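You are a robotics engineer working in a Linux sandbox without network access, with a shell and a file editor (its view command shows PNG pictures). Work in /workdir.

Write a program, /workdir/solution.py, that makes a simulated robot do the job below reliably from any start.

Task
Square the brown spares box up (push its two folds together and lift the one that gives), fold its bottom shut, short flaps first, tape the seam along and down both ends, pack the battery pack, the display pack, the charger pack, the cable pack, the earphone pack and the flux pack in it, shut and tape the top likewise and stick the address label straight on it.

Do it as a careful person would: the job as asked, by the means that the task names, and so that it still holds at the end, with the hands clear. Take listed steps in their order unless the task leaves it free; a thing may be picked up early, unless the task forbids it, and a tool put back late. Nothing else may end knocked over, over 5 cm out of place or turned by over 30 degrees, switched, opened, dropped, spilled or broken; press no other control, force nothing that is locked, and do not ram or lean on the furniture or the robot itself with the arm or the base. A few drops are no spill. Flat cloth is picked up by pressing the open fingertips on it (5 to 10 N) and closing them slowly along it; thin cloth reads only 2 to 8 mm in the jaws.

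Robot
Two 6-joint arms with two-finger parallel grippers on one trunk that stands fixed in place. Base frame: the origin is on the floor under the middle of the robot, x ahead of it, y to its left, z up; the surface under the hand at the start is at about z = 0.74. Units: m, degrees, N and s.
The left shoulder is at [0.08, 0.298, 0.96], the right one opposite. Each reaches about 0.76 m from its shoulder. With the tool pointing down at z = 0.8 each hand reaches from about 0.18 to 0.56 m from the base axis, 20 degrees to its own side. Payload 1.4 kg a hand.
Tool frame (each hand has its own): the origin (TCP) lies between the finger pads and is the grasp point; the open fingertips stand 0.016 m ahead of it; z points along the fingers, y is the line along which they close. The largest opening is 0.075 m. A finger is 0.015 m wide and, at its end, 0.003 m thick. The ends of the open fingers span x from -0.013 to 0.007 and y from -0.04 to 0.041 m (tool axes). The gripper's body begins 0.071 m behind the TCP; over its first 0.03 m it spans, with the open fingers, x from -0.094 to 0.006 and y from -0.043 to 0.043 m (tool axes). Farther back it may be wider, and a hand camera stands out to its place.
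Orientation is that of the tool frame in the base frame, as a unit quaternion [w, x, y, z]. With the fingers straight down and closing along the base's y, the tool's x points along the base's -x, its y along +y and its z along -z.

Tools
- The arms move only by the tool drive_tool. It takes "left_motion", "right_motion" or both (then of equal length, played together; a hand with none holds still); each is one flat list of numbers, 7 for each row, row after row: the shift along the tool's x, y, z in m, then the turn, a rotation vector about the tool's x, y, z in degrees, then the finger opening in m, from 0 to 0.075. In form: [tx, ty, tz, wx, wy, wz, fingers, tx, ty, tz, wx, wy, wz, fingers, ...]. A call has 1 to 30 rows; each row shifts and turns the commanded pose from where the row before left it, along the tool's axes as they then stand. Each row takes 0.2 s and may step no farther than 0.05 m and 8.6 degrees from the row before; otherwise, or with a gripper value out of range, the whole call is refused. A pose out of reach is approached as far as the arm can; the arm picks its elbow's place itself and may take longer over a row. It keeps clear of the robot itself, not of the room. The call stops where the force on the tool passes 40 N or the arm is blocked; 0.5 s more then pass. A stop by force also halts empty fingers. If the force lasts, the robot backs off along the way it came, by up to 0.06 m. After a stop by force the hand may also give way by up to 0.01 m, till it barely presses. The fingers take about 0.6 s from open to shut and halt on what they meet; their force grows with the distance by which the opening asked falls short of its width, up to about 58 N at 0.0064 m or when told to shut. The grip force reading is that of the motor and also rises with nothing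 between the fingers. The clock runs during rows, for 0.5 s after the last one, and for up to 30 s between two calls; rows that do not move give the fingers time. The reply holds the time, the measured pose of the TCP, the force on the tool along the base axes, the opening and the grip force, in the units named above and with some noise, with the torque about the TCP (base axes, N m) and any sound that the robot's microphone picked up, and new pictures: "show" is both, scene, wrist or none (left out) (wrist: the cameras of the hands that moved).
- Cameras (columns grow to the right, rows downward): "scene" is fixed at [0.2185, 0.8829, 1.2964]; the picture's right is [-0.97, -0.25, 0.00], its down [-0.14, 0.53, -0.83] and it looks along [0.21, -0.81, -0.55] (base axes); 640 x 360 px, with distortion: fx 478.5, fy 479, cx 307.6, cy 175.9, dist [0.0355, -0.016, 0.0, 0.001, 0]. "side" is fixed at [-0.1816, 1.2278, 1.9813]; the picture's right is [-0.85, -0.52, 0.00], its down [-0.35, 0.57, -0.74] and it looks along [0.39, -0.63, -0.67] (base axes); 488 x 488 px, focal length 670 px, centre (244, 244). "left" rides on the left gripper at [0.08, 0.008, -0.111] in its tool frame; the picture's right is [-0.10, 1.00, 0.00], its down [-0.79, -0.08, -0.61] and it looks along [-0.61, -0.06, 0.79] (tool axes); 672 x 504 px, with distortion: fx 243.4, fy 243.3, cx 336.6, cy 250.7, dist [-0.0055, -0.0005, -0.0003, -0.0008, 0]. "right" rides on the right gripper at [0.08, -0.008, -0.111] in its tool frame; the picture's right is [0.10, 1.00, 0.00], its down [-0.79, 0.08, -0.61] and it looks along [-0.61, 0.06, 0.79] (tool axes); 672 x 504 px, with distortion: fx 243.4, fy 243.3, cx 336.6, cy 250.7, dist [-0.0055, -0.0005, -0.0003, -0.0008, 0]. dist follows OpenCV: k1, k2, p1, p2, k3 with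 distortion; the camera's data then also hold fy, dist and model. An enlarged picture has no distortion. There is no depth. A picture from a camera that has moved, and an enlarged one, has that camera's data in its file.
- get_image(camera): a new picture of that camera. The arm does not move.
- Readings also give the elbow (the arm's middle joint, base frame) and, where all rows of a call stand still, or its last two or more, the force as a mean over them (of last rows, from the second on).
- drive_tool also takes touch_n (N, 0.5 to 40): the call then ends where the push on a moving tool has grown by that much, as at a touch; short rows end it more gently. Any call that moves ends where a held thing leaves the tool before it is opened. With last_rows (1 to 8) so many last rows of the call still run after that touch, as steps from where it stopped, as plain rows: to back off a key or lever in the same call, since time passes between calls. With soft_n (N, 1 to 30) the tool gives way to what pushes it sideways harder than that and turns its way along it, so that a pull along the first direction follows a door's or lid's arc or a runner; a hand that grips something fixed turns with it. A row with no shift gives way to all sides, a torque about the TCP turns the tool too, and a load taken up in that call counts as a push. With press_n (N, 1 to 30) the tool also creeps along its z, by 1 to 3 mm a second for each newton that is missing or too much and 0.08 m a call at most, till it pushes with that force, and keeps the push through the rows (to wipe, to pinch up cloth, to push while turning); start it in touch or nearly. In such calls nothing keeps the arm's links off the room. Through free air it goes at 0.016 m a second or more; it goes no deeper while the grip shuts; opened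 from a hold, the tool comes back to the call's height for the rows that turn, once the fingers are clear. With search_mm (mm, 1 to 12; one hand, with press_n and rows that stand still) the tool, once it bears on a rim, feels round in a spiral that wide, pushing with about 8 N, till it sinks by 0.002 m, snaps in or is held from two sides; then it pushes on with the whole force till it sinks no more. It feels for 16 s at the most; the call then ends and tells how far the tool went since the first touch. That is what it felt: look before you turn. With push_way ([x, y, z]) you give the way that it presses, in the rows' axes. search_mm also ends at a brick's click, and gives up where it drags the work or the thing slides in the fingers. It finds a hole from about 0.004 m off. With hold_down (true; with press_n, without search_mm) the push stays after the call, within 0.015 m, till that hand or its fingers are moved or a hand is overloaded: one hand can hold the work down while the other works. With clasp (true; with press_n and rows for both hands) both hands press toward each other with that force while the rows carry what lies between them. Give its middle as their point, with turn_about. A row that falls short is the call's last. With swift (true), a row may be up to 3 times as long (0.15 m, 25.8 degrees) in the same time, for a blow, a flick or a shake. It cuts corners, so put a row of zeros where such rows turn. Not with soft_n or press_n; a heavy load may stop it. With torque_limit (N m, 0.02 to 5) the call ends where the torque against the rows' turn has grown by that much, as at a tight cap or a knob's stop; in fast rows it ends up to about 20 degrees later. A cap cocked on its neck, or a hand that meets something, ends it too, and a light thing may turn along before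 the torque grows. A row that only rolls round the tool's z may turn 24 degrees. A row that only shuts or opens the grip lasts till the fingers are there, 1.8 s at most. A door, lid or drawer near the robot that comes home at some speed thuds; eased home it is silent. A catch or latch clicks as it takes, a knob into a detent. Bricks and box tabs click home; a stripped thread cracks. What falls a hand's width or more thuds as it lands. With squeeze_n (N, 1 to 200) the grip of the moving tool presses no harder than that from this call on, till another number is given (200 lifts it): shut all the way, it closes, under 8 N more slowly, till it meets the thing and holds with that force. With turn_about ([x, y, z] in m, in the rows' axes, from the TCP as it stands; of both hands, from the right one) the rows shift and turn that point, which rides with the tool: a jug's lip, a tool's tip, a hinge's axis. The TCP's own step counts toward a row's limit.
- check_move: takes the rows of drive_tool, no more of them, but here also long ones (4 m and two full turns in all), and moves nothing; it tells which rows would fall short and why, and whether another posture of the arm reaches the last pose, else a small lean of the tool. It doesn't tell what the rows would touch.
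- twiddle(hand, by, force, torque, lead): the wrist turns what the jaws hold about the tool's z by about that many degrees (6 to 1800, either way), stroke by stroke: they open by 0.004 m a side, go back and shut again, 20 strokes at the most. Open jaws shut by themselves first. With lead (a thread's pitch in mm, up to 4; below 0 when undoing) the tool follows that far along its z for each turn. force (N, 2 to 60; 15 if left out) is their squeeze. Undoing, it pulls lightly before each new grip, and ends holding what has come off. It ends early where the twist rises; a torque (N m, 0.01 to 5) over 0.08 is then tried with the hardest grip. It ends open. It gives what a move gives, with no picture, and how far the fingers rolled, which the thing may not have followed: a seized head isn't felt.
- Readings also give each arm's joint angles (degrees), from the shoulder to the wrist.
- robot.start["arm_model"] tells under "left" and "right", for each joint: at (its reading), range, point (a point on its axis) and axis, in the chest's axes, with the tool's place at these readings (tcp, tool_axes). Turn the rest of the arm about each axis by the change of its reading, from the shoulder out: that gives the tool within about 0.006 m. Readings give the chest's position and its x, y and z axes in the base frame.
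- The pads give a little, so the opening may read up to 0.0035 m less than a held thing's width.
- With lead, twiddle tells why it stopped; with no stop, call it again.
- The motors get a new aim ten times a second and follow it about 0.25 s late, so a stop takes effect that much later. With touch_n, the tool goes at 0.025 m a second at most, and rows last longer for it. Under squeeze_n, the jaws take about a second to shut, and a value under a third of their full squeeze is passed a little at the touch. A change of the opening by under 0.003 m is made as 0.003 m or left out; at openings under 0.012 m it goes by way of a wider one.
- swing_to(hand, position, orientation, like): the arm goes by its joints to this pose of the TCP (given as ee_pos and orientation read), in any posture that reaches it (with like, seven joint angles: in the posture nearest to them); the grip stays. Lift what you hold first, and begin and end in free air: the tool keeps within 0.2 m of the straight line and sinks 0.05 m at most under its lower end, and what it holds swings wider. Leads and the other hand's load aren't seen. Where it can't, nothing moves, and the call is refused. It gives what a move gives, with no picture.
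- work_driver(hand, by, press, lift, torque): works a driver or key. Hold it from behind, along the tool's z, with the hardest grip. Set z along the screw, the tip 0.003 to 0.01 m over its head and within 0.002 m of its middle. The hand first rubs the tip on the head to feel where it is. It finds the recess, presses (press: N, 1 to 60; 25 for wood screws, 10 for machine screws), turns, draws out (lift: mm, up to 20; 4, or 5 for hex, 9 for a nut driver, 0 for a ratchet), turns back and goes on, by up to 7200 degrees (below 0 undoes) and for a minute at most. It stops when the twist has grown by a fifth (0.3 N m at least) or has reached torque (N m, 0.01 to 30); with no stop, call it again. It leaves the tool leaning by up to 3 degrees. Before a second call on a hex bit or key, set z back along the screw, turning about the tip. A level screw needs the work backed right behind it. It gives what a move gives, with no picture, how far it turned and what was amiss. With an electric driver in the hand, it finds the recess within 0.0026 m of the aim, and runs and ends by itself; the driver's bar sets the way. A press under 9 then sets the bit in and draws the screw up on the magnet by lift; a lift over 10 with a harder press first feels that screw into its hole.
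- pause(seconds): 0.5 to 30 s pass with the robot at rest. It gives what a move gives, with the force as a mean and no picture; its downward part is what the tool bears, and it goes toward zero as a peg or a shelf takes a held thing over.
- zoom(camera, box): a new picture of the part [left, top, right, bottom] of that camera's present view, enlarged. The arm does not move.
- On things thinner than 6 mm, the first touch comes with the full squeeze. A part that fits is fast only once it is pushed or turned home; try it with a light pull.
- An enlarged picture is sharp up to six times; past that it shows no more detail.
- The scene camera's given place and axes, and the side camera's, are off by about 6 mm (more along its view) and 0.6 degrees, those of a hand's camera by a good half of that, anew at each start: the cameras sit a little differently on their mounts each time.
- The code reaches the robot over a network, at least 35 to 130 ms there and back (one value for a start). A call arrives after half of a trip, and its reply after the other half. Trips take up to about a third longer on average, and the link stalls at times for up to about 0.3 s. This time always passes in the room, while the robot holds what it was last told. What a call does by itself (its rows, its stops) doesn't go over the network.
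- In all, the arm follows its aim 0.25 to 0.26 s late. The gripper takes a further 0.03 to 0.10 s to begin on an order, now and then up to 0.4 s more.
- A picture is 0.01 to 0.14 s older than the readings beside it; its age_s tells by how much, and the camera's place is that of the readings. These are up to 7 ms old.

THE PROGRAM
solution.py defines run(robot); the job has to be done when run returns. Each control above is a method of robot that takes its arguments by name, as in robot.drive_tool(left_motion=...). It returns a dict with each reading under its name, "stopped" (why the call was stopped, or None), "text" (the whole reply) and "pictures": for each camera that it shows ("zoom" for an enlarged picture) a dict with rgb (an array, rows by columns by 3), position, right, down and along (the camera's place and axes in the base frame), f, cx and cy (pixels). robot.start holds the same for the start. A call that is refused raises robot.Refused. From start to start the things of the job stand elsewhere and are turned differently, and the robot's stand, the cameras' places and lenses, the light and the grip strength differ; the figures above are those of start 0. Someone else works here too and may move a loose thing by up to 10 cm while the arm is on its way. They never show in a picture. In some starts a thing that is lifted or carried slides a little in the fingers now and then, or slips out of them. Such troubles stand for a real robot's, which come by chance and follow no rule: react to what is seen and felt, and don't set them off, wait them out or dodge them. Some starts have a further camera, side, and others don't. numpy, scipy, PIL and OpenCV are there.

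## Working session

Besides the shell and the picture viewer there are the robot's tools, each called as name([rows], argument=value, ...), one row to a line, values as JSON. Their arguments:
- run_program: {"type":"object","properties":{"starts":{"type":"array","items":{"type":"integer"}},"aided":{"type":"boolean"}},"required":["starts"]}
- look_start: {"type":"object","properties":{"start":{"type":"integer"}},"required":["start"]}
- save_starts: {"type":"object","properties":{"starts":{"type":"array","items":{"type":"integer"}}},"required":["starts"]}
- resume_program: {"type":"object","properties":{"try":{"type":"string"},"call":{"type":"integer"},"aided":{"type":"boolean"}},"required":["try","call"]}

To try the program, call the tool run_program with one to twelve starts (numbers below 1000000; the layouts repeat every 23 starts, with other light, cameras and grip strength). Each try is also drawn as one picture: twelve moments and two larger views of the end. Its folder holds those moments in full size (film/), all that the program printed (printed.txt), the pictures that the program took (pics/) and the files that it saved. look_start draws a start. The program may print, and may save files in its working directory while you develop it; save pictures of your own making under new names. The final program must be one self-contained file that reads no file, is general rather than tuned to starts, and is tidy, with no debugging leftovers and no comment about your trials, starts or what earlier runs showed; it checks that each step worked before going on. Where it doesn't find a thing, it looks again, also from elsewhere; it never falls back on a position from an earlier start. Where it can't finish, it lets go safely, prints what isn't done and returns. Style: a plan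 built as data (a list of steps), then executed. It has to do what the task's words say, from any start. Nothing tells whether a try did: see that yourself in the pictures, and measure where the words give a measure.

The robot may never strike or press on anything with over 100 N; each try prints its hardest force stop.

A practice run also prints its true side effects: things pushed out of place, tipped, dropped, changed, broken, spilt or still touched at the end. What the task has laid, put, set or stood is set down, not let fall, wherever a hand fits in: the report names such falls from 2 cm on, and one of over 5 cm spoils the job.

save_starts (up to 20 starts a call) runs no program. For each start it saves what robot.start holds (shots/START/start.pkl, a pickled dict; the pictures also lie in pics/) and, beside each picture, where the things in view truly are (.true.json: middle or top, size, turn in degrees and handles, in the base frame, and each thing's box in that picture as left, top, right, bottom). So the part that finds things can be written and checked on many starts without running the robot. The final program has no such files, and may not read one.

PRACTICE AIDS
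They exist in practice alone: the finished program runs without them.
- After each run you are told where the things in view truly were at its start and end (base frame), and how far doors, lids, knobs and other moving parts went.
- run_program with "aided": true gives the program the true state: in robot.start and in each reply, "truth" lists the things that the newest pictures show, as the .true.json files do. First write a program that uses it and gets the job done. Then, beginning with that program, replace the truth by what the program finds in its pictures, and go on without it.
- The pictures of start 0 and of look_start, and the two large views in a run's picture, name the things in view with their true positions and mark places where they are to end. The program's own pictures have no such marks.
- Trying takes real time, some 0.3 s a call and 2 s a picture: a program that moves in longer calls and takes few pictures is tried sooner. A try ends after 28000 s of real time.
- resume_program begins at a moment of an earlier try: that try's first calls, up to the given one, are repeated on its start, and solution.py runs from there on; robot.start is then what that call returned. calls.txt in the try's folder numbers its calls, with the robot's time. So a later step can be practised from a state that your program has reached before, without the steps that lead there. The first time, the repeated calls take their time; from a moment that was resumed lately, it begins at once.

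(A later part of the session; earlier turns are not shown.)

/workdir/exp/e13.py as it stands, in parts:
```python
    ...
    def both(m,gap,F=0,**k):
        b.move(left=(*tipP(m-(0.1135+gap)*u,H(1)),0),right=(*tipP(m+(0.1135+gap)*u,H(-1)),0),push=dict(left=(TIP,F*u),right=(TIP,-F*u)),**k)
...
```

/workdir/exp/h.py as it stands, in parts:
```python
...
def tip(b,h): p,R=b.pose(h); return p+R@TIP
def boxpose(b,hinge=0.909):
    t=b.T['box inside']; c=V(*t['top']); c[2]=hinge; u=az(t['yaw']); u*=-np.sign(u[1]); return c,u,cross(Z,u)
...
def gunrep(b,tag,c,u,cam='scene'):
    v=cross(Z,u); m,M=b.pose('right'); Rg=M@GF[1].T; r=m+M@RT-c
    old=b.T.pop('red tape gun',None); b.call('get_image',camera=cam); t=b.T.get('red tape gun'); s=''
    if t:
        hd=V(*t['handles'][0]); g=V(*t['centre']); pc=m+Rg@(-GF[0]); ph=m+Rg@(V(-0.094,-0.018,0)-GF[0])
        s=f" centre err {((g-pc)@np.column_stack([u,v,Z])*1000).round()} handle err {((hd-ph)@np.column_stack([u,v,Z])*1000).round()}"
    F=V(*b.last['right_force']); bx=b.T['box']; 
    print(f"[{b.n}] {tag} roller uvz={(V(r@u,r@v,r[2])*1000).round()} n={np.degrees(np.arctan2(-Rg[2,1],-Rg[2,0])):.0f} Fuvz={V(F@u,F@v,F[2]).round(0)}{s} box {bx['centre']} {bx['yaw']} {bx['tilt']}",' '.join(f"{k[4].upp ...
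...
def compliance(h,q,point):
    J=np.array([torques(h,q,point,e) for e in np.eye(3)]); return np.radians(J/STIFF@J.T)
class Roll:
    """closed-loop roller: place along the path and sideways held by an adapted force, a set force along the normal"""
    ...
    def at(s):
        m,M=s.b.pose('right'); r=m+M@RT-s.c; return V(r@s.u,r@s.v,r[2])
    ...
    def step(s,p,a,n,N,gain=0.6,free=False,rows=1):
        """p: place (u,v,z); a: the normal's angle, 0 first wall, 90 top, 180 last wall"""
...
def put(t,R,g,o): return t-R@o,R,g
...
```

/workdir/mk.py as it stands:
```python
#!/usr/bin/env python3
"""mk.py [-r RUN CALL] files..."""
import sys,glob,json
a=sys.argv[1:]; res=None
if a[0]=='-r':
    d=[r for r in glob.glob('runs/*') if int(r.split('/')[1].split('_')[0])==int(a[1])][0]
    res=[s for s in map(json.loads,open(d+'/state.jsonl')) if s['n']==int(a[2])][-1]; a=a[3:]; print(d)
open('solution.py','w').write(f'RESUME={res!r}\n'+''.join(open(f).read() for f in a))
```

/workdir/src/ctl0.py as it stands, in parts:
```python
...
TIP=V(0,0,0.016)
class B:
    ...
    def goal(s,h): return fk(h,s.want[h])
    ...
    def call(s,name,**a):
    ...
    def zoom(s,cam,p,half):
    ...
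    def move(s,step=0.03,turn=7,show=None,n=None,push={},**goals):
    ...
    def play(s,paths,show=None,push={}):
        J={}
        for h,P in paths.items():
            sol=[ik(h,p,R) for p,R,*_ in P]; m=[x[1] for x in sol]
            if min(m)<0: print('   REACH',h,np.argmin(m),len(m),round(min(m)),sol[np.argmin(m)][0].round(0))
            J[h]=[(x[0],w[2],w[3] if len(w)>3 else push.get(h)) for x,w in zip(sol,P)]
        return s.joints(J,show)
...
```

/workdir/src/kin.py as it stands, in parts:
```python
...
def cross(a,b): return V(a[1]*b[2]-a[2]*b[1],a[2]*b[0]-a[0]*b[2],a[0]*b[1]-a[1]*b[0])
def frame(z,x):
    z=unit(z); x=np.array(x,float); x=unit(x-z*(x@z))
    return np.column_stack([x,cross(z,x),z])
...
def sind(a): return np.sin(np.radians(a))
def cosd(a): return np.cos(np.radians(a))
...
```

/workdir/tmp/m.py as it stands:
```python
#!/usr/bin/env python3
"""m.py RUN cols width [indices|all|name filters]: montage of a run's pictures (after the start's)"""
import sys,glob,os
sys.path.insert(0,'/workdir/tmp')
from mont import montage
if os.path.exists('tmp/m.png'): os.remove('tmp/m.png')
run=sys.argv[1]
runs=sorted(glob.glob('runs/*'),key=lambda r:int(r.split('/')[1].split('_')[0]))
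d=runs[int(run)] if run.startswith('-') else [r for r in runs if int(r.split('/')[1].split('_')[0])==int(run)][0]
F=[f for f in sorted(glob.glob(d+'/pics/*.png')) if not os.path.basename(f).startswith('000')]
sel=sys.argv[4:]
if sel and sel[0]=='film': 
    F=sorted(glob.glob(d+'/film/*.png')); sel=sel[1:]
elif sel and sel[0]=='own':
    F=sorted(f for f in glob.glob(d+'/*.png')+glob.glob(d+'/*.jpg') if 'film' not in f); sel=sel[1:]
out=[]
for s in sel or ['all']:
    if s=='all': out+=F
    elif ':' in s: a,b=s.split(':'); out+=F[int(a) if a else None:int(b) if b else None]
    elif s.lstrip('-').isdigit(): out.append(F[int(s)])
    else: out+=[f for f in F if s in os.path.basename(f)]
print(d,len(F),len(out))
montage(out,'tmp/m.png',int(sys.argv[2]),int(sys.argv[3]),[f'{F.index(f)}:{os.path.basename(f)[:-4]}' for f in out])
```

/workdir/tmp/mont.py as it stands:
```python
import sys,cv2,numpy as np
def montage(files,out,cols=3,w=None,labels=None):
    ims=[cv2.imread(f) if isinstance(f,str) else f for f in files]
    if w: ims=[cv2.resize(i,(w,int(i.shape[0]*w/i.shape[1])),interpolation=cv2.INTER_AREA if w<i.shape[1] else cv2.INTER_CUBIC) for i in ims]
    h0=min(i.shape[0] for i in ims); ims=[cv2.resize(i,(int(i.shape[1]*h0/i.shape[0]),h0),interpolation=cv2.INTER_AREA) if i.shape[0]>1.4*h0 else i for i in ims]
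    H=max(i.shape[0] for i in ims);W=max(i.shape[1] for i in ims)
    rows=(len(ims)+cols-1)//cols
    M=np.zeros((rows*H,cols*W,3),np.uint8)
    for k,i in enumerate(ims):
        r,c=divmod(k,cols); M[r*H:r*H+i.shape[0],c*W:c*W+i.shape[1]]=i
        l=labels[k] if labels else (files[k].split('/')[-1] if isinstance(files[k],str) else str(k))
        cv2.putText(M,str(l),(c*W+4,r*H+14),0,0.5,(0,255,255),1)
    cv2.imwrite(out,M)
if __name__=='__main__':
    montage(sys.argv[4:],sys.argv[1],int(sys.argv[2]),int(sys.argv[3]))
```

resume_program(try="044_start12", call=153, aided=true)

```text
start 12: the program ran to its end; ended at 235 s after 45 calls; force stops 0; side effects: so carton back bottom is still touched; so carton front bottom is still touched; so gun is still touched; picture: runs/045_start12/film.png
truly, at the start (base frame, m): brown spares box middle [0.317, 0.166, 0.742], turned -85.0 degrees; battery pack middle [0.385, 0.516, 0.751], turned 157.0 degrees; brown spares box inside top [0.275, 0.163, 0.818], turned -85.0 degrees; display pack middle [0.605, 0.454, 0.752], turned -148.0 degrees; charger pack middle [0.411, 0.372, 0.758], turned 83.0 degrees; cable pack middle [0.555, 0.154, 0.754], turned -22.0 degrees; earphone pack middle [0.569, 0.302, 0.755], turned 152.0 degrees; flux pack middle [0.527, 0.069, 0.756], turned 2.0 degrees; address label middle [0.509, -0.354, 0.815], turned -93.0 degrees; brown spares box left bottom flap middle [0.232, 0.194, 0.748], turned to 0.0 degrees (shut 90.0, open 0.0); brown spares box left wall middle [0.314, 0.201, 0.748], turned to 2.0 degrees (shut 90.0, open 0.0); brown spares box front bottom flap middle [0.231, 0.159, 0.742], turned to 0.0 degrees (shut 90.0, open 0.0); brown spares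 box left top flap middle [0.396, 0.209, 0.748], turned to 0.0 degrees (shut 90.0, open 0.0); label feeder middle [0.535, -0.355, 0.777], turned -93.0 degrees; brown spares box front top flap middle [0.403, 0.174, 0.742], turned to 0.0 degrees (shut 90.0, open 0.0); red tape gun middle [0.489, -0.195, 0.769], turned 7.0 degrees
truly, at the end (base frame, m): brown spares box middle [0.394, -0.078, 0.864], turned -33.0 degrees; battery pack middle [0.385, 0.516, 0.751], turned 157.0 degrees; brown spares box inside top [0.435, -0.013, 0.906], turned -33.0 degrees; display pack middle [0.605, 0.454, 0.752], turned -148.0 degrees; charger pack middle [0.412, 0.375, 0.758], turned 83.0 degrees; cable pack middle [0.555, 0.154, 0.754], turned -22.0 degrees; earphone pack middle [0.569, 0.302, 0.755], turned 152.0 degrees; flux pack middle [0.527, 0.069, 0.756], turned 2.0 degrees; brown spares box left bottom flap middle [0.375, 0.023, 0.906], turned to 93.8 degrees (shut 90.0, open 0.0); brown spares box front bottom flap middle [0.414, -0.046, 0.912], turned to 90.4 degrees (shut 90.0, open 0.0); brown spares box back bottom flap middle [0.461, 0.016, 0.912], turned to 89.7 degrees (shut 90.0, open 0.0); red tape gun middle [0.575, -0.107, 1.047], turned -8.0 degrees; brown spares box left wall middle [0.343, 0.045, 0.864], turned to 87.5 degrees (shut 90.0, open 0.0); brown spares box back wall middle [0.482, 0.048, 0.864], turned to 92.5 degrees (shut 90.0, open 0.0); brown spares box right bottom flap middle [0.501, -0.053, 0.907], turned to 92.5 degrees (shut 90.0, open 0.0); brown spares box left top flap middle [0.344, 0.045, 0.782], turned to 1.2 degrees (shut 90.0, open 0.0)
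truly, parts that move: brown spares box left bottom flap turns from 90 (shut) to 0 (open) degrees: 0 at the start, 0 to 93.8 on the way, 93.8 at the end; brown spares box left wall turns from 90 (shut) to 0 (open) degrees: 2 at the start, 2 to 87.7 on the way, 87.5 at the end; brown spares box front bottom flap turns from 90 (shut) to 0 (open) degrees: 0 at the start, -0.6 to 90.4 on the way, 90.4 at the end; brown spares box left top flap turns from 90 (shut) to 0 (open) degrees: 0 at the start, 0 to 1.2 on the way, 1.2 at the end; brown spares box front top flap turns from 90 (shut) to 0 (open) degrees: 0 at the start, -0.4 to 3.1 on the way, 1.6 at the end; brown spares box right bottom flap turns from 90 (shut) to 0 (open) degrees: 92.6 at the start, 92.5 to 92.6 on the way, 92.5 at the end; brown spares box right wall turns from 90 (shut) to 0 (open) degrees: 87.4 at the start, 87.4 to 87.5 on the way, 87.4 at the end; brown spares box back bottom flap turns from 90 (shut) to 0 (open) degrees: -1.1 at the start, -1.1 to 90.4 on the way, 89.7 at the end
[159] grip r tip=[ 0.349 -0.244  0.741] e=[-2.  0. -1.] re=[ 0.  0. -0.] F=[1.0, 1.2, 4.9] g=0.0217
163 hold [  3.   2. -33.]   box [0.392, -0.08, 0.864] -33.0 90 th [87.4] FB=55 KB=55 LB=94 RB=92
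165 hold [  6.  -1. -15.]   box [0.392, -0.08, 0.864] -33.0 90 th [87.4] FB=78 KB=74 LB=94 RB=92
167 hold [ 7.  0. -2.]   box [0.393, -0.078, 0.864] -33.0 90 th [87.4] FB=90 KB=89 LB=94 RB=92
169 hold [9. 0. 5.]   box [0.394, -0.078, 0.864] -33.0 90 th [87.4] FB=90 KB=90 LB=94 RB=92
171 hold [11.  0.  9.]   box [0.394, -0.078, 0.864] -33.0 90 th [87.4] FB=90 KB=90 LB=94 RB=92
   box [0.394, -0.078, 0.864] -33.0 90 th [87.4] FB=90 KB=90 LB=94 RB=92
   inside [0.435, -0.013, 0.906] -33.0
[178] near roller uvz=[142.  -3. -60.] n=1 Fuvz=[ 3.  4. -5.] centre err [-1. -0.  1.] handle err [-6. -3. -0.] box [0.394, -0.078, 0.864] -33.0 90 F=90 B=90
179 a=0 n=0 at=[142.  -0. -57.] e=2,0 N=0.0 T=0.0 S=0.0 Fn=5 Ft=-1
180 a=0 n=0 at=[138.  -0. -56.] e=1,0 N=0.0 T=0.3 S=-0.2 Fn=5 Ft=-2
181 a=0 n=0 at=[132.   1. -56.] e=1,-1 N=0.0 T=0.5 S=-0.3 Fn=5 Ft=-0
182 a=0 n=0 at=[122.  -1. -57.] e=2,1 N=2.0 T=0.8 S=-0.7 Fn=5 Ft=-1
183 a=0 n=0 at=[119.  -2. -55.] e=0,2 N=4.0 T=0.8 S=-0.7 Fn=9 Ft=-1
185 a=0 n=0 at=[119.   0. -46.] e=-4,-0 N=4.0 T=1.8 S=-0.7 Fn=8 Ft=-1
186 a=0 n=0 at=[118.   1. -44.] e=-2,-1 N=4.5 T=1.1 S=-0.2 Fn=5 Ft=-4 rip
187 a=0 n=0 at=[117.  -1. -42.] e=0,1 N=4.9 T=0.9 S=-0.2 Fn=6 Ft=-4
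188 a=0 n=0 at=[116.  -1. -42.] e=4,1 N=5.4 T=0.9 S=0.0 Fn=5 Ft=-4
189 a=0 n=0 at=[117.   0. -33.] e=-1,-0 N=5.8 T=1.3 S=-0.1 Fn=5 Ft=-4 rip
190 a=0 n=0 at=[116.   0. -32.] e=2,-0 N=6.3 T=1.2 S=-0.0 Fn=6 Ft=-5
191 a=0 n=0 at=[115.  -1. -26.] e=-0,1 N=6.7 T=1.5 S=-0.4 Fn=7 Ft=-4
192 a=0 n=0 at=[114.  -1. -25.] e=3,1 N=7.2 T=1.5 S=-0.2 Fn=7 Ft=-4
193 a=0 n=0 at=[113.  -1. -19.] e=1,1 N=7.7 T=1.9 S=-0.5 Fn=8 Ft=-3
194 a=0 n=0 at=[113.  -1. -16.] e=2,1 N=8.0 T=1.8 S=-0.2 Fn=8 Ft=-4 rip
195 a=0 n=0 at=[113.  -1. -10.] e=-0,1 N=8.0 T=1.9 S=-0.2 Fn=8 Ft=-4
[196]  roller uvz=[113.  -1. -10.] n=1 Fuvz=[ 8. -1. -7.] centre err [ 4. -1.  1.] handle err [-3. -5. -1.] box [0.394, -0.078, 0.864] -33.0 90 F=90 B=90
```

```bash
cd /workdir && tmp/m.py 45 2 672 zoom
```

```text
runs/045_start12 14 4
```

View /workdir/tmp/m.png

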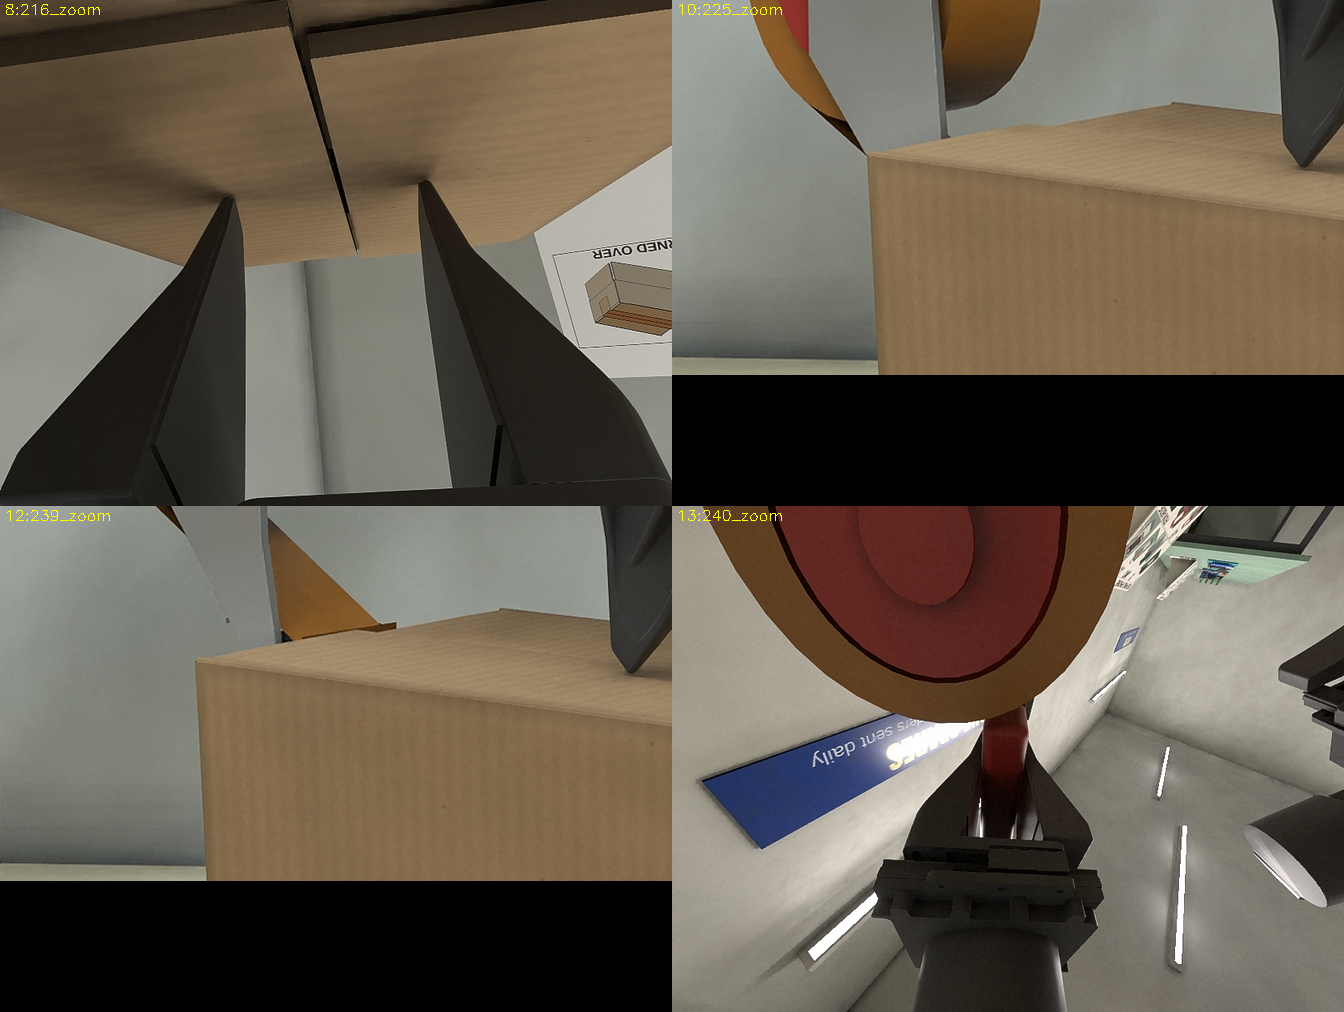

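```bash
cd /workdir
cat >> exp/h.py <<'E'
def holdB(b,c,u,at=-0.01,N=18):
    v=cross(Z,u); R=frame(u*0.45-Z-0.55*v,-u); t=c+at*u+0.058*v; p,M=b.goal('left')
    b.move(left=(p,M),n=2); b.move(left=(p+0.015*Z,M),n=1); b.move(left=put(t+0.015*Z,R,0,TIP)); b.move(left=put(t+0.002*Z,R,0,TIP),n=2)
    F=np.zeros(3)
    for f in (3,9,N):
        b.play(dict(left=[(*put(t,R,0,TIP),(TIP,F-f*Z))]*2)); e=(t-tip(b,'left')); print(b.n,'holdB',(e@b.A*1000).round()); e[2]=0
        F+=0.6*np.linalg.solve(compliance('left',b.want['left'],TIP),e)
E
cat > exp/e28.py <<'E'
def run(robot):
    b=B(robot); c,u,v=boxpose(b,0.915); b.A=np.column_stack([u,v,Z])
    r=Roll(b,c,u); r.T=1.9; r.S=-0.2
    r.step((0.118,0,-0.008),0,0,5); r.step((0.118,0,-0.005),0,0,3); ue=r.at()[0]-0.012
    for a in (0,15,30,45,60,75,90): r.step((ue+0.012*cosd(a),0,0.012*sind(a)),a,0,2)
    gunrep(b,'',c,u); b.zoom('scene',c+0.1*u,0.07)
    for k,s in enumerate(np.arange(0.098,0.035,-0.008)): r.step((s,0,0.012),90,-k*0.5,min(3+k,5))
    gunrep(b,'',c,u); b.zoom('left',c+0.06*u,0.1); b.zoom('side',c+0.06*u,0.1)
    T=r.T; r.T=0; r.step((0.04,0,0.012),90,-4,5,gain=0)
    holdB(b,c,u); gunrep(b,'B',c,u); b.zoom('side',c+0.06*u,0.1)
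    print(r.T,T,r.S,ue)
E
./mk.py -r 45 195 src/kin.py src/ctl0.py exp/h.py exp/e28.py
```

```text
runs/045_start12
```

resume_program(try="045_start12", call=195, aided=true)

```text
start 12: the program ran to its end; ended at 261 s after 32 calls; force stops 0; side effects: so carton back bottom is still touched; so gun is still touched; picture: runs/046_start12/film.png
truly, at the start (base frame, m): brown spares box middle [0.317, 0.166, 0.742], turned -85.0 degrees; battery pack middle [0.385, 0.516, 0.751], turned 157.0 degrees; brown spares box inside top [0.275, 0.163, 0.818], turned -85.0 degrees; display pack middle [0.605, 0.454, 0.752], turned -148.0 degrees; charger pack middle [0.411, 0.372, 0.758], turned 83.0 degrees; cable pack middle [0.555, 0.154, 0.754], turned -22.0 degrees; earphone pack middle [0.569, 0.302, 0.755], turned 152.0 degrees; flux pack middle [0.527, 0.069, 0.756], turned 2.0 degrees; address label middle [0.509, -0.354, 0.815], turned -93.0 degrees; brown spares box left bottom flap middle [0.232, 0.194, 0.748], turned to 0.0 degrees (shut 90.0, open 0.0); brown spares box left wall middle [0.314, 0.201, 0.748], turned to 2.0 degrees (shut 90.0, open 0.0); brown spares box front bottom flap middle [0.231, 0.159, 0.742], turned to 0.0 degrees (shut 90.0, open 0.0); brown spares box left top flap middle [0.396, 0.209, 0.748], turned to 0.0 degrees (shut 90.0, open 0.0); label feeder middle [0.535, -0.355, 0.777], turned -93.0 degrees; brown spares box front top flap middle [0.403, 0.174, 0.742], turned to 0.0 degrees (shut 90.0, open 0.0); red tape gun middle [0.489, -0.195, 0.769], turned 7.0 degrees
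truly, at the end (base frame, m): brown spares box middle [0.397, -0.083, 0.864], turned -33.0 degrees; battery pack middle [0.385, 0.516, 0.751], turned 157.0 degrees; brown spares box inside top [0.438, -0.018, 0.906], turned -33.0 degrees; display pack middle [0.605, 0.454, 0.752], turned -148.0 degrees; charger pack middle [0.412, 0.375, 0.758], turned 83.0 degrees; cable pack middle [0.555, 0.154, 0.754], turned -22.0 degrees; earphone pack middle [0.569, 0.302, 0.755], turned 152.0 degrees; flux pack middle [0.527, 0.069, 0.756], turned 2.0 degrees; address label middle [0.509, -0.354, 0.815], turned -93.0 degrees; brown spares box back bottom flap middle [0.454, 0.017, 0.912], turned to 90.4 degrees (shut 90.0, open 0.0); brown spares box back wall middle [0.474, 0.05, 0.864], turned to 87.7 degrees (shut 90.0, open 0.0); red tape gun middle [0.519, -0.034, 1.073], turned 17.0 degrees; brown spares box left bottom flap middle [0.374, 0.024, 0.906], turned to 93.9 degrees (shut 90.0, open 0.0); brown spares box front bottom flap middle [0.413, -0.057, 0.935], turned to 53.6 degrees (shut 90.0, open 0.0); brown spares box right bottom flap middle [0.497, -0.058, 0.906], turned to 92.7 degrees (shut 90.0, open 0.0); brown spares box left wall middle [0.341, 0.044, 0.864], turned to 92.3 degrees (shut 90.0, open 0.0)
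truly, parts that move: brown spares box left bottom flap turns from 90 (shut) to 0 (open) degrees: 0 at the start, 0 to 97.7 on the way, 93.9 at the end; brown spares box left wall turns from 90 (shut) to 0 (open) degrees: 2 at the start, 2 to 92.3 on the way, 92.3 at the end; brown spares box front bottom flap turns from 90 (shut) to 0 (open) degrees: 0 at the start, 0 to 90.9 on the way, 53.6 at the end; brown spares box left top flap turns from 90 (shut) to 0 (open) degrees: 0 at the start, 0 to 1.2 on the way, 1.2 at the end; brown spares box front top flap turns from 90 (shut) to 0 (open) degrees: 0 at the start, 0 to 1.6 on the way, 1.6 at the end; brown spares box back bottom flap turns from 90 (shut) to 0 (open) degrees: 51.6 at the start, 51.6 to 90.8 on the way, 90.4 at the end; brown spares box right bottom flap turns from 90 (shut) to 0 (open) degrees: 92.5 at the start, 92.5 to 99.4 on the way, 92.7 at the end; brown spares box back wall turns from 90 (shut) to 0 (open) degrees: 92.6 at the start, 87.7 to 92.6 on the way, 87.7 at the end
196 a=0 n=0 at=[115.  -2.  -9.] e=1,2 N=5.0 T=1.9 S=-0.2 Fn=6 Ft=-4
197 a=0 n=0 at=[117.   1.  -5.] e=-0,-1 N=3.0 T=1.8 S=0.2 Fn=1 Ft=-3
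198 a=0 n=0 at=[115.   4.   6.] e=-6,-4 N=2.0 T=1.9 S=0.0 Fn=1 Ft=-2
199 a=15 n=0 at=[114.   3.   7.] e=-4,-3 N=2.0 T=1.5 S=-0.4 Fn=2 Ft=-4
200 a=30 n=0 at=[113.   2.   7.] e=-2,-2 N=2.0 T=1.2 S=-0.6 Fn=0 Ft=-3
201 a=45 n=0 at=[113.   0.   7.] e=1,-0 N=2.0 T=1.2 S=-1.1 Fn=1 Ft=-3
202 a=60 n=0 at=[113.  -2.   6.] e=4,2 N=2.0 T=1.4 S=-1.2 Fn=3 Ft=-6
203 a=75 n=0 at=[113.  -2.   6.] e=6,2 N=2.0 T=1.6 S=-0.8 Fn=4 Ft=-7
204 a=90 n=0 at=[112.  -1.   6.] e=7,1 N=2.0 T=1.9 S=-0.5 Fn=2 Ft=-7
[205]  roller uvz=[112.  -1.   6.] n=-0 Fuvz=[ 7.  3. -1.] centre err [ 2. 25.  1.] handle err [-5. 12. -2.] box [0.393, -0.079, 0.864] -33.0 90 F=90 B=90
207 a=90 n=0 at=[111.  -1.   5.] e=13,1 N=3.0 T=2.3 S=-0.1 Fn=3 Ft=-7
208 a=90 n=-0 at=[110.   1.   5.] e=20,-1 N=4.0 T=2.9 S=0.4 Fn=3 Ft=-9
209 a=90 n=-1 at=[108.   0.   4.] e=26,-0 N=5.0 T=3.9 S=0.6 Fn=3 Ft=-9
210 a=90 n=-2 at=[104.  -0.   3.] e=30,0 N=5.0 T=5.2 S=0.8 Fn=3 Ft=-12
211 a=90 n=-2 at=[18.  4. 12.] e=-48,-4 N=5.0 T=6.7 S=1.4 Fn=7 Ft=-2
212 a=90 n=-2 at=[-2. -9. 14.] e=-60,9 N=5.0 T=4.2 S=-0.4 Fn=5 Ft=-1
213 a=90 n=-3 at=[28. -1. 13.] e=-22,1 N=5.0 T=1.2 S=1.4 Fn=5 Ft=-4
214 a=90 n=-4 at=[33.  1. 12.] e=-9,-1 N=5.0 T=0.2 S=1.5 Fn=4 Ft=-3
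[215]  roller uvz=[33.  1. 12.] n=-2 Fuvz=[3. 4. 1.] centre err [-3. 27.  2.] handle err [-8. 12. -1.] box [0.392, -0.08, 0.864] -33.0 90 F=91 B=91
218 a=90 n=-4 at=[36.  2. 12.] e=-4,-2 N=5.0 T=0.0 S=1.0 Fn=5 Ft=-4
223 holdB [-1. -1. -4.]
224 holdB [-1. -1. -1.]
225 holdB [ 1. -1.  0.]
[226] B roller uvz=[44.  3. 11.] n=-4 Fuvz=[ 2.  3. -1.] centre err [-2. 27.  2.] handle err [-7. 12. -2.] box [0.397, -0.083, 0.864] -33.0 90 F=54 B=90
0.0 -0.30628018680508673 0.9710765178281159 0.10480574830421349
```

```bash
cd /workdir && tmp/m.py 46 2 672 zoom
```

```text
runs/046_start12 7 4
```

View /workdir/tmp/m.png

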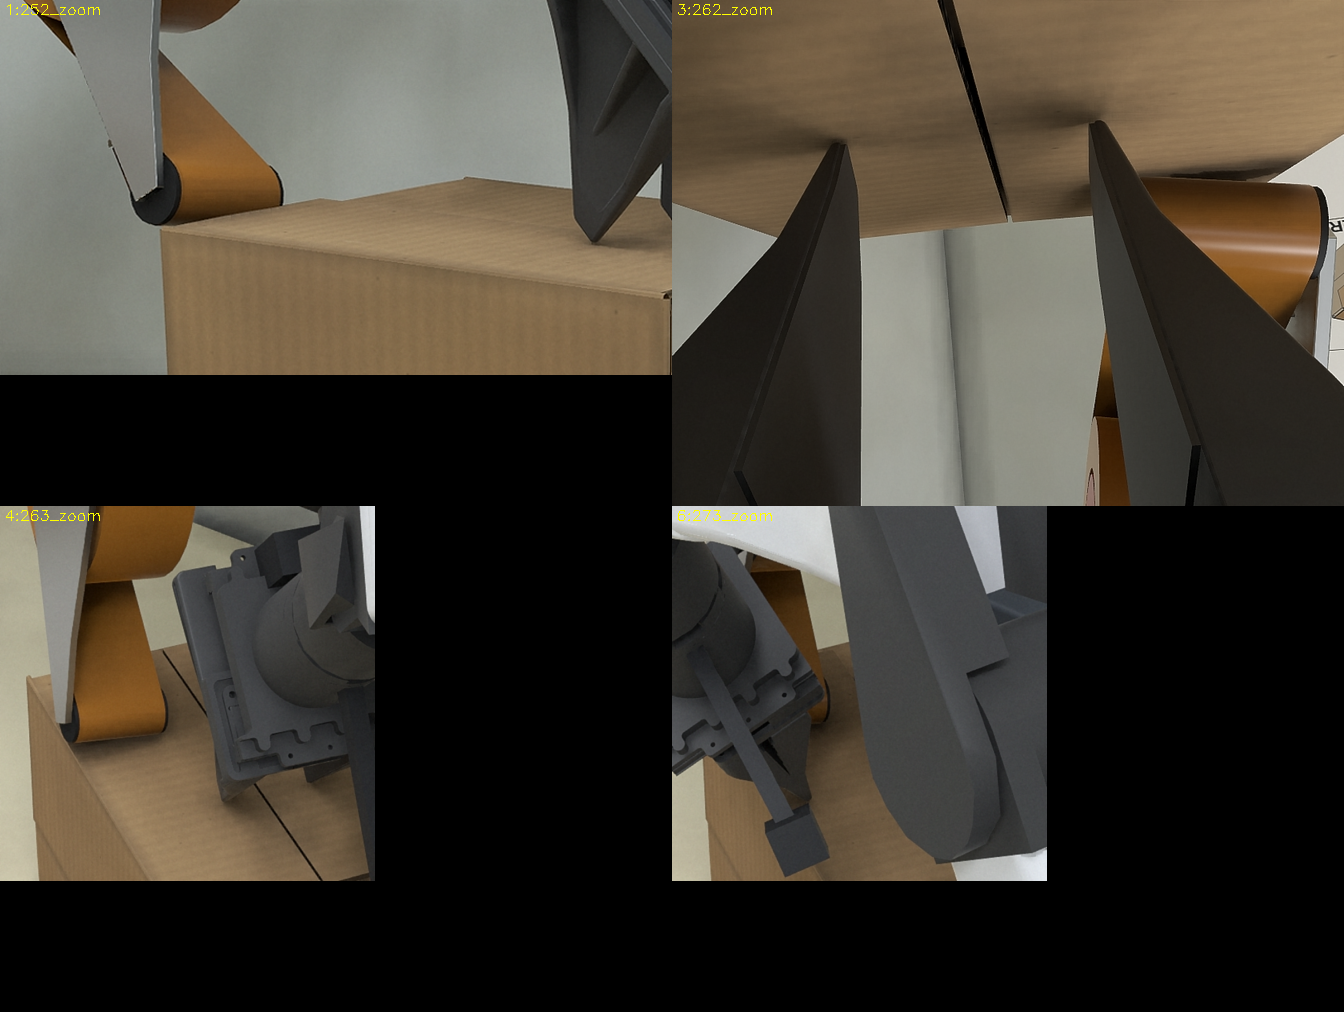

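```bash
cd /workdir && cat > exp/e29.py <<'E'
def run(robot):
    b=B(robot); c,u,v=boxpose(b,0.915); b.A=np.column_stack([u,v,Z])
    r=Roll(b,c,u); r.T=1.9; r.S=-0.2
    gunrep(b,'',c,u)
    r.step((0.118,0,-0.008),0,0,5); gunrep(b,'',c,u); r.step((0.118,0,-0.005),0,0,3); ue=r.at()[0]-0.012; gunrep(b,'',c,u)
    for a in (0,15,30,45,60): r.step((ue+0.012*cosd(a),0,0.012*sind(a)),a,0,2); gunrep(b,'',c,u); print(b.last['clock'],b.last['right_grip_width'],b.last['right_grasp_force']); b.zoom('scene',c+0.1*u,0.07)
E
./mk.py -r 45 195 src/kin.py src/ctl0.py exp/h.py exp/e29.py
```

```text
runs/045_start12
```

resume_program(try="045_start12", call=195, aided=true)

```text
start 12: the program ran to its end; ended at 243 s after 20 calls; force stops 0; side effects: so carton back bottom is still touched; so carton front bottom is still touched; so gun is still touched; picture: runs/047_start12/film.png
truly, at the start (base frame, m): brown spares box middle [0.317, 0.166, 0.742], turned -85.0 degrees; battery pack middle [0.385, 0.516, 0.751], turned 157.0 degrees; brown spares box inside top [0.275, 0.163, 0.818], turned -85.0 degrees; display pack middle [0.605, 0.454, 0.752], turned -148.0 degrees; charger pack middle [0.411, 0.372, 0.758], turned 83.0 degrees; cable pack middle [0.555, 0.154, 0.754], turned -22.0 degrees; earphone pack middle [0.569, 0.302, 0.755], turned 152.0 degrees; flux pack middle [0.527, 0.069, 0.756], turned 2.0 degrees; address label middle [0.509, -0.354, 0.815], turned -93.0 degrees; brown spares box left bottom flap middle [0.232, 0.194, 0.748], turned to 0.0 degrees (shut 90.0, open 0.0); brown spares box left wall middle [0.314, 0.201, 0.748], turned to 2.0 degrees (shut 90.0, open 0.0); brown spares box front bottom flap middle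 [0.231, 0.159, 0.742], turned to 0.0 degrees (shut 90.0, open 0.0); brown spares box left top flap middle [0.396, 0.209, 0.748], turned to 0.0 degrees (shut 90.0, open 0.0); label feeder middle [0.535, -0.355, 0.777], turned -93.0 degrees; brown spares box front top flap middle [0.403, 0.174, 0.742], turned to 0.0 degrees (shut 90.0, open 0.0); red tape gun middle [0.489, -0.195, 0.769], turned 7.0 degrees
truly, at the end (base frame, m): brown spares box middle [0.393, -0.079, 0.864], turned -33.0 degrees; battery pack middle [0.385, 0.516, 0.751], turned 157.0 degrees; brown spares box inside top [0.435, -0.014, 0.906], turned -33.0 degrees; display pack middle [0.605, 0.454, 0.752], turned -148.0 degrees; charger pack middle [0.412, 0.375, 0.758], turned 83.0 degrees; cable pack middle [0.555, 0.154, 0.754], turned -22.0 degrees; earphone pack middle [0.569, 0.302, 0.755], turned 152.0 degrees; flux pack middle [0.527, 0.069, 0.756], turned 2.0 degrees; address label middle [0.509, -0.354, 0.815], turned -93.0 degrees; brown spares box left bottom flap middle [0.374, 0.023, 0.906], turned to 93.8 degrees (shut 90.0, open 0.0); brown spares box front bottom flap middle [0.414, -0.047, 0.912], turned to 90.5 degrees (shut 90.0, open 0.0); brown spares box back bottom flap middle [0.461, 0.015, 0.912], turned to 89.7 degrees (shut 90.0, open 0.0); red tape gun middle [0.587, -0.083, 1.063], turned 34.0 degrees; brown spares box left wall middle [0.343, 0.045, 0.864], turned to 87.6 degrees (shut 90.0, open 0.0); brown spares box back wall middle [0.481, 0.047, 0.864], turned to 92.4 degrees (shut 90.0, open 0.0); brown spares box left top flap middle [0.344, 0.044, 0.782], turned to 1.2 degrees (shut 90.0, open 0.0)
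truly, parts that move: brown spares box left bottom flap turns from 90 (shut) to 0 (open) degrees: 0 at the start, 0 to 93.8 on the way, 93.8 at the end; brown spares box left wall turns from 90 (shut) to 0 (open) degrees: 2 at the start, 2 to 87.6 on the way, 87.6 at the end; brown spares box front bottom flap turns from 90 (shut) to 0 (open) degrees: 0 at the start, 0 to 90.5 on the way, 90.5 at the end; brown spares box left top flap turns from 90 (shut) to 0 (open) degrees: 0 at the start, 0 to 1.2 on the way, 1.2 at the end; brown spares box front top flap turns from 90 (shut) to 0 (open) degrees: 0 at the start, 0 to 0 on the way, 0 at the end; brown spares box back bottom flap turns from 90 (shut) to 0 (open) degrees: 89.6 at the start, 89.6 to 89.7 on the way, 89.7 at the end; brown spares box back wall turns from 90 (shut) to 0 (open) degrees: 92.5 at the start, 92.4 to 92.5 on the way, 92.4 at the end
[196]  roller uvz=[113.   1. -10.] n=1 Fuvz=[ 8. -1. -7.] centre err [ 7. 23. -3.] handle err [ 1. 11. -6.] box [0.393, -0.079, 0.864] -33.0 90 F=90 B=90
197 a=0 n=0 at=[115.  -1.  -9.] e=1,1 N=5.0 T=1.9 S=-0.2 Fn=9 Ft=-2
[198]  roller uvz=[115.  -1.  -9.] n=1 Fuvz=[ 9.  3. -6.] centre err [ 3. 25.  1.] handle err [-5. 12. -2.] box [0.393, -0.079, 0.864] -33.0 90 F=90 B=90
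199 a=0 n=0 at=[117.   1.  -5.] e=-0,-1 N=3.0 T=1.9 S=0.0 Fn=1 Ft=-3
[200]  roller uvz=[117.   1.  -5.] n=1 Fuvz=[ 1. -3. -6.] centre err [ 1. 26.  3.] handle err [-6. 12. -0.] box [0.393, -0.079, 0.864] -33.0 90 F=90 B=90
201 a=0 n=0 at=[114.   4.   9.] e=-9,-4 N=2.0 T=2.0 S=-0.2 Fn=1 Ft=-2
[202]  roller uvz=[114.   4.   9.] n=-0 Fuvz=[ 1. -0. -6.] centre err [-1. 26.  1.] handle err [-7. 12. -2.] box [0.393, -0.079, 0.864] -33.0 90 F=90 B=90
238.8 0.0219 52.3
204 a=15 n=0 at=[113.   3.   9.] e=-6,-3 N=2.0 T=1.1 S=-0.0 Fn=5 Ft=-1
[205]  roller uvz=[113.   3.   9.] n=0 Fuvz=[ 6.  2. -4.] centre err [-0. 26.  1.] handle err [-6. 12. -2.] box [0.393, -0.079, 0.864] -33.0 90 F=90 B=90
239.8 0.0217 52.1
207 a=30 n=0 at=[113.   2.   6.] e=-1,-2 N=2.0 T=0.6 S=-0.2 Fn=1 Ft=-3
[208]  roller uvz=[113.   2.   6.] n=1 Fuvz=[ 3.  1. -6.] centre err [ 1. 27.  1.] handle err [-6. 12. -2.] box [0.393, -0.079, 0.864] -33.0 90 F=90 B=90
240.9 0.0217 52.0
210 a=45 n=0 at=[114.   1.   6.] e=2,-1 N=2.0 T=0.6 S=-0.6 Fn=0 Ft=-3
[211]  roller uvz=[114.   1.   6.] n=1 Fuvz=[ 2.  1. -5.] centre err [ 0. 26.  1.] handle err [-5. 12. -3.] box [0.393, -0.079, 0.864] -33.0 90 F=90 B=90
242.0 0.0217 52.0
213 a=60 n=0 at=[113.  -0.   6.] e=4,0 N=2.0 T=0.9 S=-0.9 Fn=4 Ft=-5
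[214]  roller uvz=[113.  -0.   6.] n=1 Fuvz=[ 6.  3. -2.] centre err [ 1. 26.  1.] handle err [-5. 12. -2.] box [0.393, -0.079, 0.864] -33.0 90 F=90 B=90
243.0 0.0217 52.0
```

```bash
cd /workdir && tail -n +150 runs/045_start12/calls.txt | head -50 | cut -c1-110 | awk 'NR%3==0'; cat > exp/e29.py <<'E'
def run(robot):
    b=B(robot); c,u,v=boxpose(b,0.915); b.A=np.column_stack([u,v,Z])
    gunrep(b,'',c,u); print(b.last['clock']); b.call('get_image',camera='right')
    r=Roll(b,c,u)
    for s in (0.14,0.135,0.13): r.step((s,0,-0.055),0,0,0,free=True)
    for N in (2,4): r.step((0.12,0,-0.055),0,0,N,gain=0)
    r.T+=1
    for k,z in enumerate(np.arange(-0.05,-0.009,0.005)):
        r.step((0.12,0,z),0,0,5)
        if k%3==2: gunrep(b,'',c,u)
    r.step((0.118,0,-0.005),0,0,3); ue=r.at()[0]-0.012
    for z,a in ((0.002,0),(0.009,20),(0.014,45)): r.step((ue+0.012,0,z),a,0,1.5,free=True)
    gunrep(b,'',c,u); b.zoom('scene',c+0.1*u,0.07)
    for s in (0.006,0,-0.006): r.step((ue+s,0,0.014),90,0,1,free=True)
    for k,s in enumerate(np.arange(0.094,0.035,-0.008)): r.step((s,0,0.012),90,-k*0.5,min(3+k,5))
    gunrep(b,'',c,u); b.zoom('left',c+0.06*u,0.1); b.zoom('side',c+0.06*u,0.1); b.call('get_image',camera='right')
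E
./mk.py -r 45 178 src/kin.py src/ctl0.py exp/h.py exp/e29.py
```

```text
152 191.8 s get_image
155 195.7 s drive_tool
158 202.8 s drive_tool
161 207.2 s drive_tool
164 209.6 s get_image
167 212.0 s drive_tool
170 213.2 s get_image
173 214.4 s get_image
176 219.6 s drive_tool
179 222.2 s drive_tool
182 225.1 s drive_tool
185 226.8 s drive_tool
188 229.2 s drive_tool
191 231.7 s drive_tool
194 234.2 s drive_tool
197 235.2 s zoom
runs/045_start12
```

resume_program(try="045_start12", call=178, aided=true)

```text
start 12: the program ran to its end; ended at 247 s after 40 calls; force stops 0; side effects: so carton back bottom is still touched; so carton front bottom is still touched; so gun is still touched; picture: runs/048_start12/film.png
truly, at the start (base frame, m): brown spares box middle [0.317, 0.166, 0.742], turned -85.0 degrees; battery pack middle [0.385, 0.516, 0.751], turned 157.0 degrees; brown spares box inside top [0.275, 0.163, 0.818], turned -85.0 degrees; display pack middle [0.605, 0.454, 0.752], turned -148.0 degrees; charger pack middle [0.411, 0.372, 0.758], turned 83.0 degrees; cable pack middle [0.555, 0.154, 0.754], turned -22.0 degrees; earphone pack middle [0.569, 0.302, 0.755], turned 152.0 degrees; flux pack middle [0.527, 0.069, 0.756], turned 2.0 degrees; address label middle [0.509, -0.354, 0.815], turned -93.0 degrees; brown spares box left bottom flap middle [0.232, 0.194, 0.748], turned to 0.0 degrees (shut 90.0, open 0.0); brown spares box left wall middle [0.314, 0.201, 0.748], turned to 2.0 degrees (shut 90.0, open 0.0); brown spares box front bottom flap middle [0.231, 0.159, 0.742], turned to 0.0 degrees (shut 90.0, open 0.0); brown spares box left top flap middle [0.396, 0.209, 0.748], turned to 0.0 degrees (shut 90.0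, open 0.0); label feeder middle [0.535, -0.355, 0.777], turned -93.0 degrees; brown spares box front top flap middle [0.403, 0.174, 0.742], turned to 0.0 degrees (shut 90.0, open 0.0); red tape gun middle [0.489, -0.195, 0.769], turned 7.0 degrees
truly, at the end (base frame, m): brown spares box middle [0.393, -0.079, 0.864], turned -33.0 degrees; battery pack middle [0.385, 0.516, 0.751], turned 157.0 degrees; brown spares box inside top [0.435, -0.014, 0.906], turned -33.0 degrees; display pack middle [0.605, 0.454, 0.752], turned -148.0 degrees; charger pack middle [0.412, 0.375, 0.758], turned 83.0 degrees; cable pack middle [0.555, 0.154, 0.754], turned -22.0 degrees; earphone pack middle [0.569, 0.302, 0.755], turned 152.0 degrees; flux pack middle [0.527, 0.069, 0.756], turned 2.0 degrees; address label middle [0.509, -0.354, 0.815], turned -93.0 degrees; brown spares box left bottom flap middle [0.374, 0.023, 0.905], turned to 94.2 degrees (shut 90.0, open 0.0); brown spares box front bottom flap middle [0.414, -0.047, 0.912], turned to 90.5 degrees (shut 90.0, open 0.0); brown spares box back bottom flap middle [0.461, 0.015, 0.912], turned to 90.2 degrees (shut 90.0, open 0.0); red tape gun middle [0.5, -0.057, 1.072], turned -20.0 degrees; brown spares box left wall middle [0.343, 0.045, 0.864], turned to 87.5 degrees (shut 90.0, open 0.0); brown spares box back wall middle [0.481, 0.047, 0.864], turned to 92.5 degrees (shut 90.0, open 0.0); brown spares box right bottom flap middle [0.5, -0.054, 0.907], turned to 92.5 degrees (shut 90.0, open 0.0)
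truly, parts that move: brown spares box left bottom flap turns from 90 (shut) to 0 (open) degrees: 0 at the start, 0 to 94.2 on the way, 94.2 at the end; brown spares box left wall turns from 90 (shut) to 0 (open) degrees: 2 at the start, 2 to 87.5 on the way, 87.5 at the end; brown spares box front bottom flap turns from 90 (shut) to 0 (open) degrees: 0 at the start, 0 to 90.5 on the way, 90.5 at the end; brown spares box left top flap turns from 90 (shut) to 0 (open) degrees: 0 at the start, 0 to 1.2 on the way, 1.2 at the end; brown spares box front top flap turns from 90 (shut) to 0 (open) degrees: 0 at the start, 0 to 1.6 on the way, 1.6 at the end; brown spares box back bottom flap turns from 90 (shut) to 0 (open) degrees: 51.6 at the start, 51.6 to 90.2 on the way, 90.2 at the end; brown spares box right bottom flap turns from 90 (shut) to 0 (open) degrees: 92.5 at the start, 92.5 to 92.5 on the way, 92.5 at the end; brown spares box back wall turns from 90 (shut) to 0 (open) degrees: 92.6 at the start, 92.5 to 92.6 on the way, 92.5 at the end
 at=[119.  -3. -56.] e=1,3 N=4.0 T=0.9 S=-0.8 Fn=9 Ft=-1
186 a=0 n=0 at=[118.   0. -47.] e=-3,-0 N=5.0 T=1.9 S=-0.8 Fn=9 Ft=-2 rip
187 a=0 n=0 at=[117.   0. -45.] e=-0,-0 N=5.0 T=1.3 S=-0.3 Fn=6 Ft=-4
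188 a=0 n=0 at=[117.  -0. -40.] e=0,0 N=5.0 T=1.3 S=-0.4 Fn=6 Ft=-4
[189]  roller uvz=[117.  -0. -40.] n=1 Fuvz=[ 6. -1. -8.] centre err [ 2. -1.  2.] handle err [-4. -4. -1.] box [0.394, -0.078, 0.864] -33.0 90 F=90 B=90
190 a=0 n=0 at=[117.  -0. -36.] e=1,0 N=5.0 T=1.3 S=-0.3 Fn=5 Ft=-4 rip
191 a=0 n=0 at=[117.  -0. -30.] e=-0,0 N=5.0 T=1.5 S=-0.4 Fn=5 Ft=-4
192 a=0 n=0 at=[117.   1. -25.] e=0,-1 N=5.0 T=1.4 S=-0.3 Fn=5 Ft=-4
[193]  roller uvz=[117.   1. -25.] n=1 Fuvz=[ 5. -1. -8.] centre err [ 2. -2.  0.] handle err [-4. -4. -1.] box [0.394, -0.078, 0.864] -33.0 90 F=90 B=90
194 a=0 n=0 at=[117.   1. -21.] e=1,-1 N=5.0 T=1.5 S=-0.5 Fn=4 Ft=-5
195 a=0 n=0 at=[117.   0. -15.] e=0,-0 N=5.0 T=1.6 S=-0.7 Fn=6 Ft=-5 rip
196 a=0 n=0 at=[117.   0. -10.] e=-0,-0 N=5.0 T=1.8 S=-0.9 Fn=6 Ft=-4
[197]  roller uvz=[117.   0. -10.] n=1 Fuvz=[ 6. -1. -8.] centre err [ 2. -1.  1.] handle err [-4. -4. -1.] box [0.394, -0.078, 0.864] -33.0 90 F=90 B=90
198 a=0 n=0 at=[118.   0.  -5.] e=0,-0 N=3.0 T=1.8 S=-0.9 Fn=2 Ft=-4
199 a=0 n=0 at=[115.   2.   7.] e=-5,-2 N=1.5 T=1.8 S=-1.0 Fn=-0 Ft=-3
200 a=20 n=0 at=[113.   0.  11.] e=-4,-0 N=1.5 T=1.4 S=-1.0 Fn=0 Ft=-4
201 a=45 n=0 at=[110.  -2.  12.] e=-4,2 N=1.5 T=0.9 S=-0.7 Fn=-2 Ft=-1
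[202]  roller uvz=[110.  -2.  12.] n=2 Fuvz=[-1. -2. -6.] centre err [-1. -1.  1.] handle err [-7. -3. -2.] box [0.394, -0.078, 0.864] -33.0 90 F=90 B=90
204 a=90 n=0 at=[113.   1.  11.] e=0,-1 N=1.0 T=0.4 S=0.0 Fn=2 Ft=-4
205 a=90 n=0 at=[112.   0.  12.] e=5,-0 N=1.0 T=0.4 S=-0.1 Fn=2 Ft=-6
206 a=90 n=0 at=[99.  2. 14.] e=-2,-2 N=1.0 T=0.6 S=-0.1 Fn=1 Ft=-4
207 a=90 n=0 at=[90. -0. 12.] e=-4,0 N=3.0 T=0.5 S=-0.7 Fn=2 Ft=-4
208 a=90 n=-0 at=[86. -2. 12.] e=-0,2 N=4.0 T=0.3 S=-0.7 Fn=5 Ft=-4 rip
209 a=90 n=-1 at=[80. -0. 12.] e=2,0 N=5.0 T=0.3 S=-0.2 Fn=5 Ft=-4
210 a=90 n=-2 at=[71.  0. 11.] e=1,-0 N=5.0 T=0.5 S=-0.1 Fn=6 Ft=-3
211 a=90 n=-2 at=[64.  1. 11.] e=2,-1 N=5.0 T=0.5 S=-0.1 Fn=5 Ft=-3 rip
212 a=90 n=-2 at=[54.  0. 11.] e=0,-0 N=5.0 T=0.6 S=-0.5 Fn=4 Ft=-4
213 a=90 n=-3 at=[46.  0. 11.] e=-0,-0 N=5.0 T=0.6 S=-0.6 Fn=5 Ft=-3 rip
214 a=90 n=-4 at=[37. -1. 10.] e=-1,1 N=5.0 T=0.6 S=-0.7 Fn=6 Ft=-3
[215]  roller uvz=[37. -1. 10.] n=-3 Fuvz=[3. 4. 2.] centre err [-2. -1.  3.] handle err [-7. -4.  1.] box [0.393, -0.079, 0.864] -33.0 90 F=90 B=90
```

```bash
cd /workdir && head -3 runs/048_start12/printed.txt; tmp/m.py 48 2 672 zoom right
```

```text
[179]  roller uvz=[142.  -3. -60.] n=1 Fuvz=[ 3.  4. -5.] centre err [-1. -1.  2.] handle err [-6. -3.  1.] box [0.394, -0.078, 0.864] -33.0 90 F=90 B=90
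221.2
181 a=0 n=0 at=[141.   0. -57.] e=2,-0 N=0.0 T=0.0 S=0.0 Fn=6 Ft=0
runs/048_start12 12 5
```

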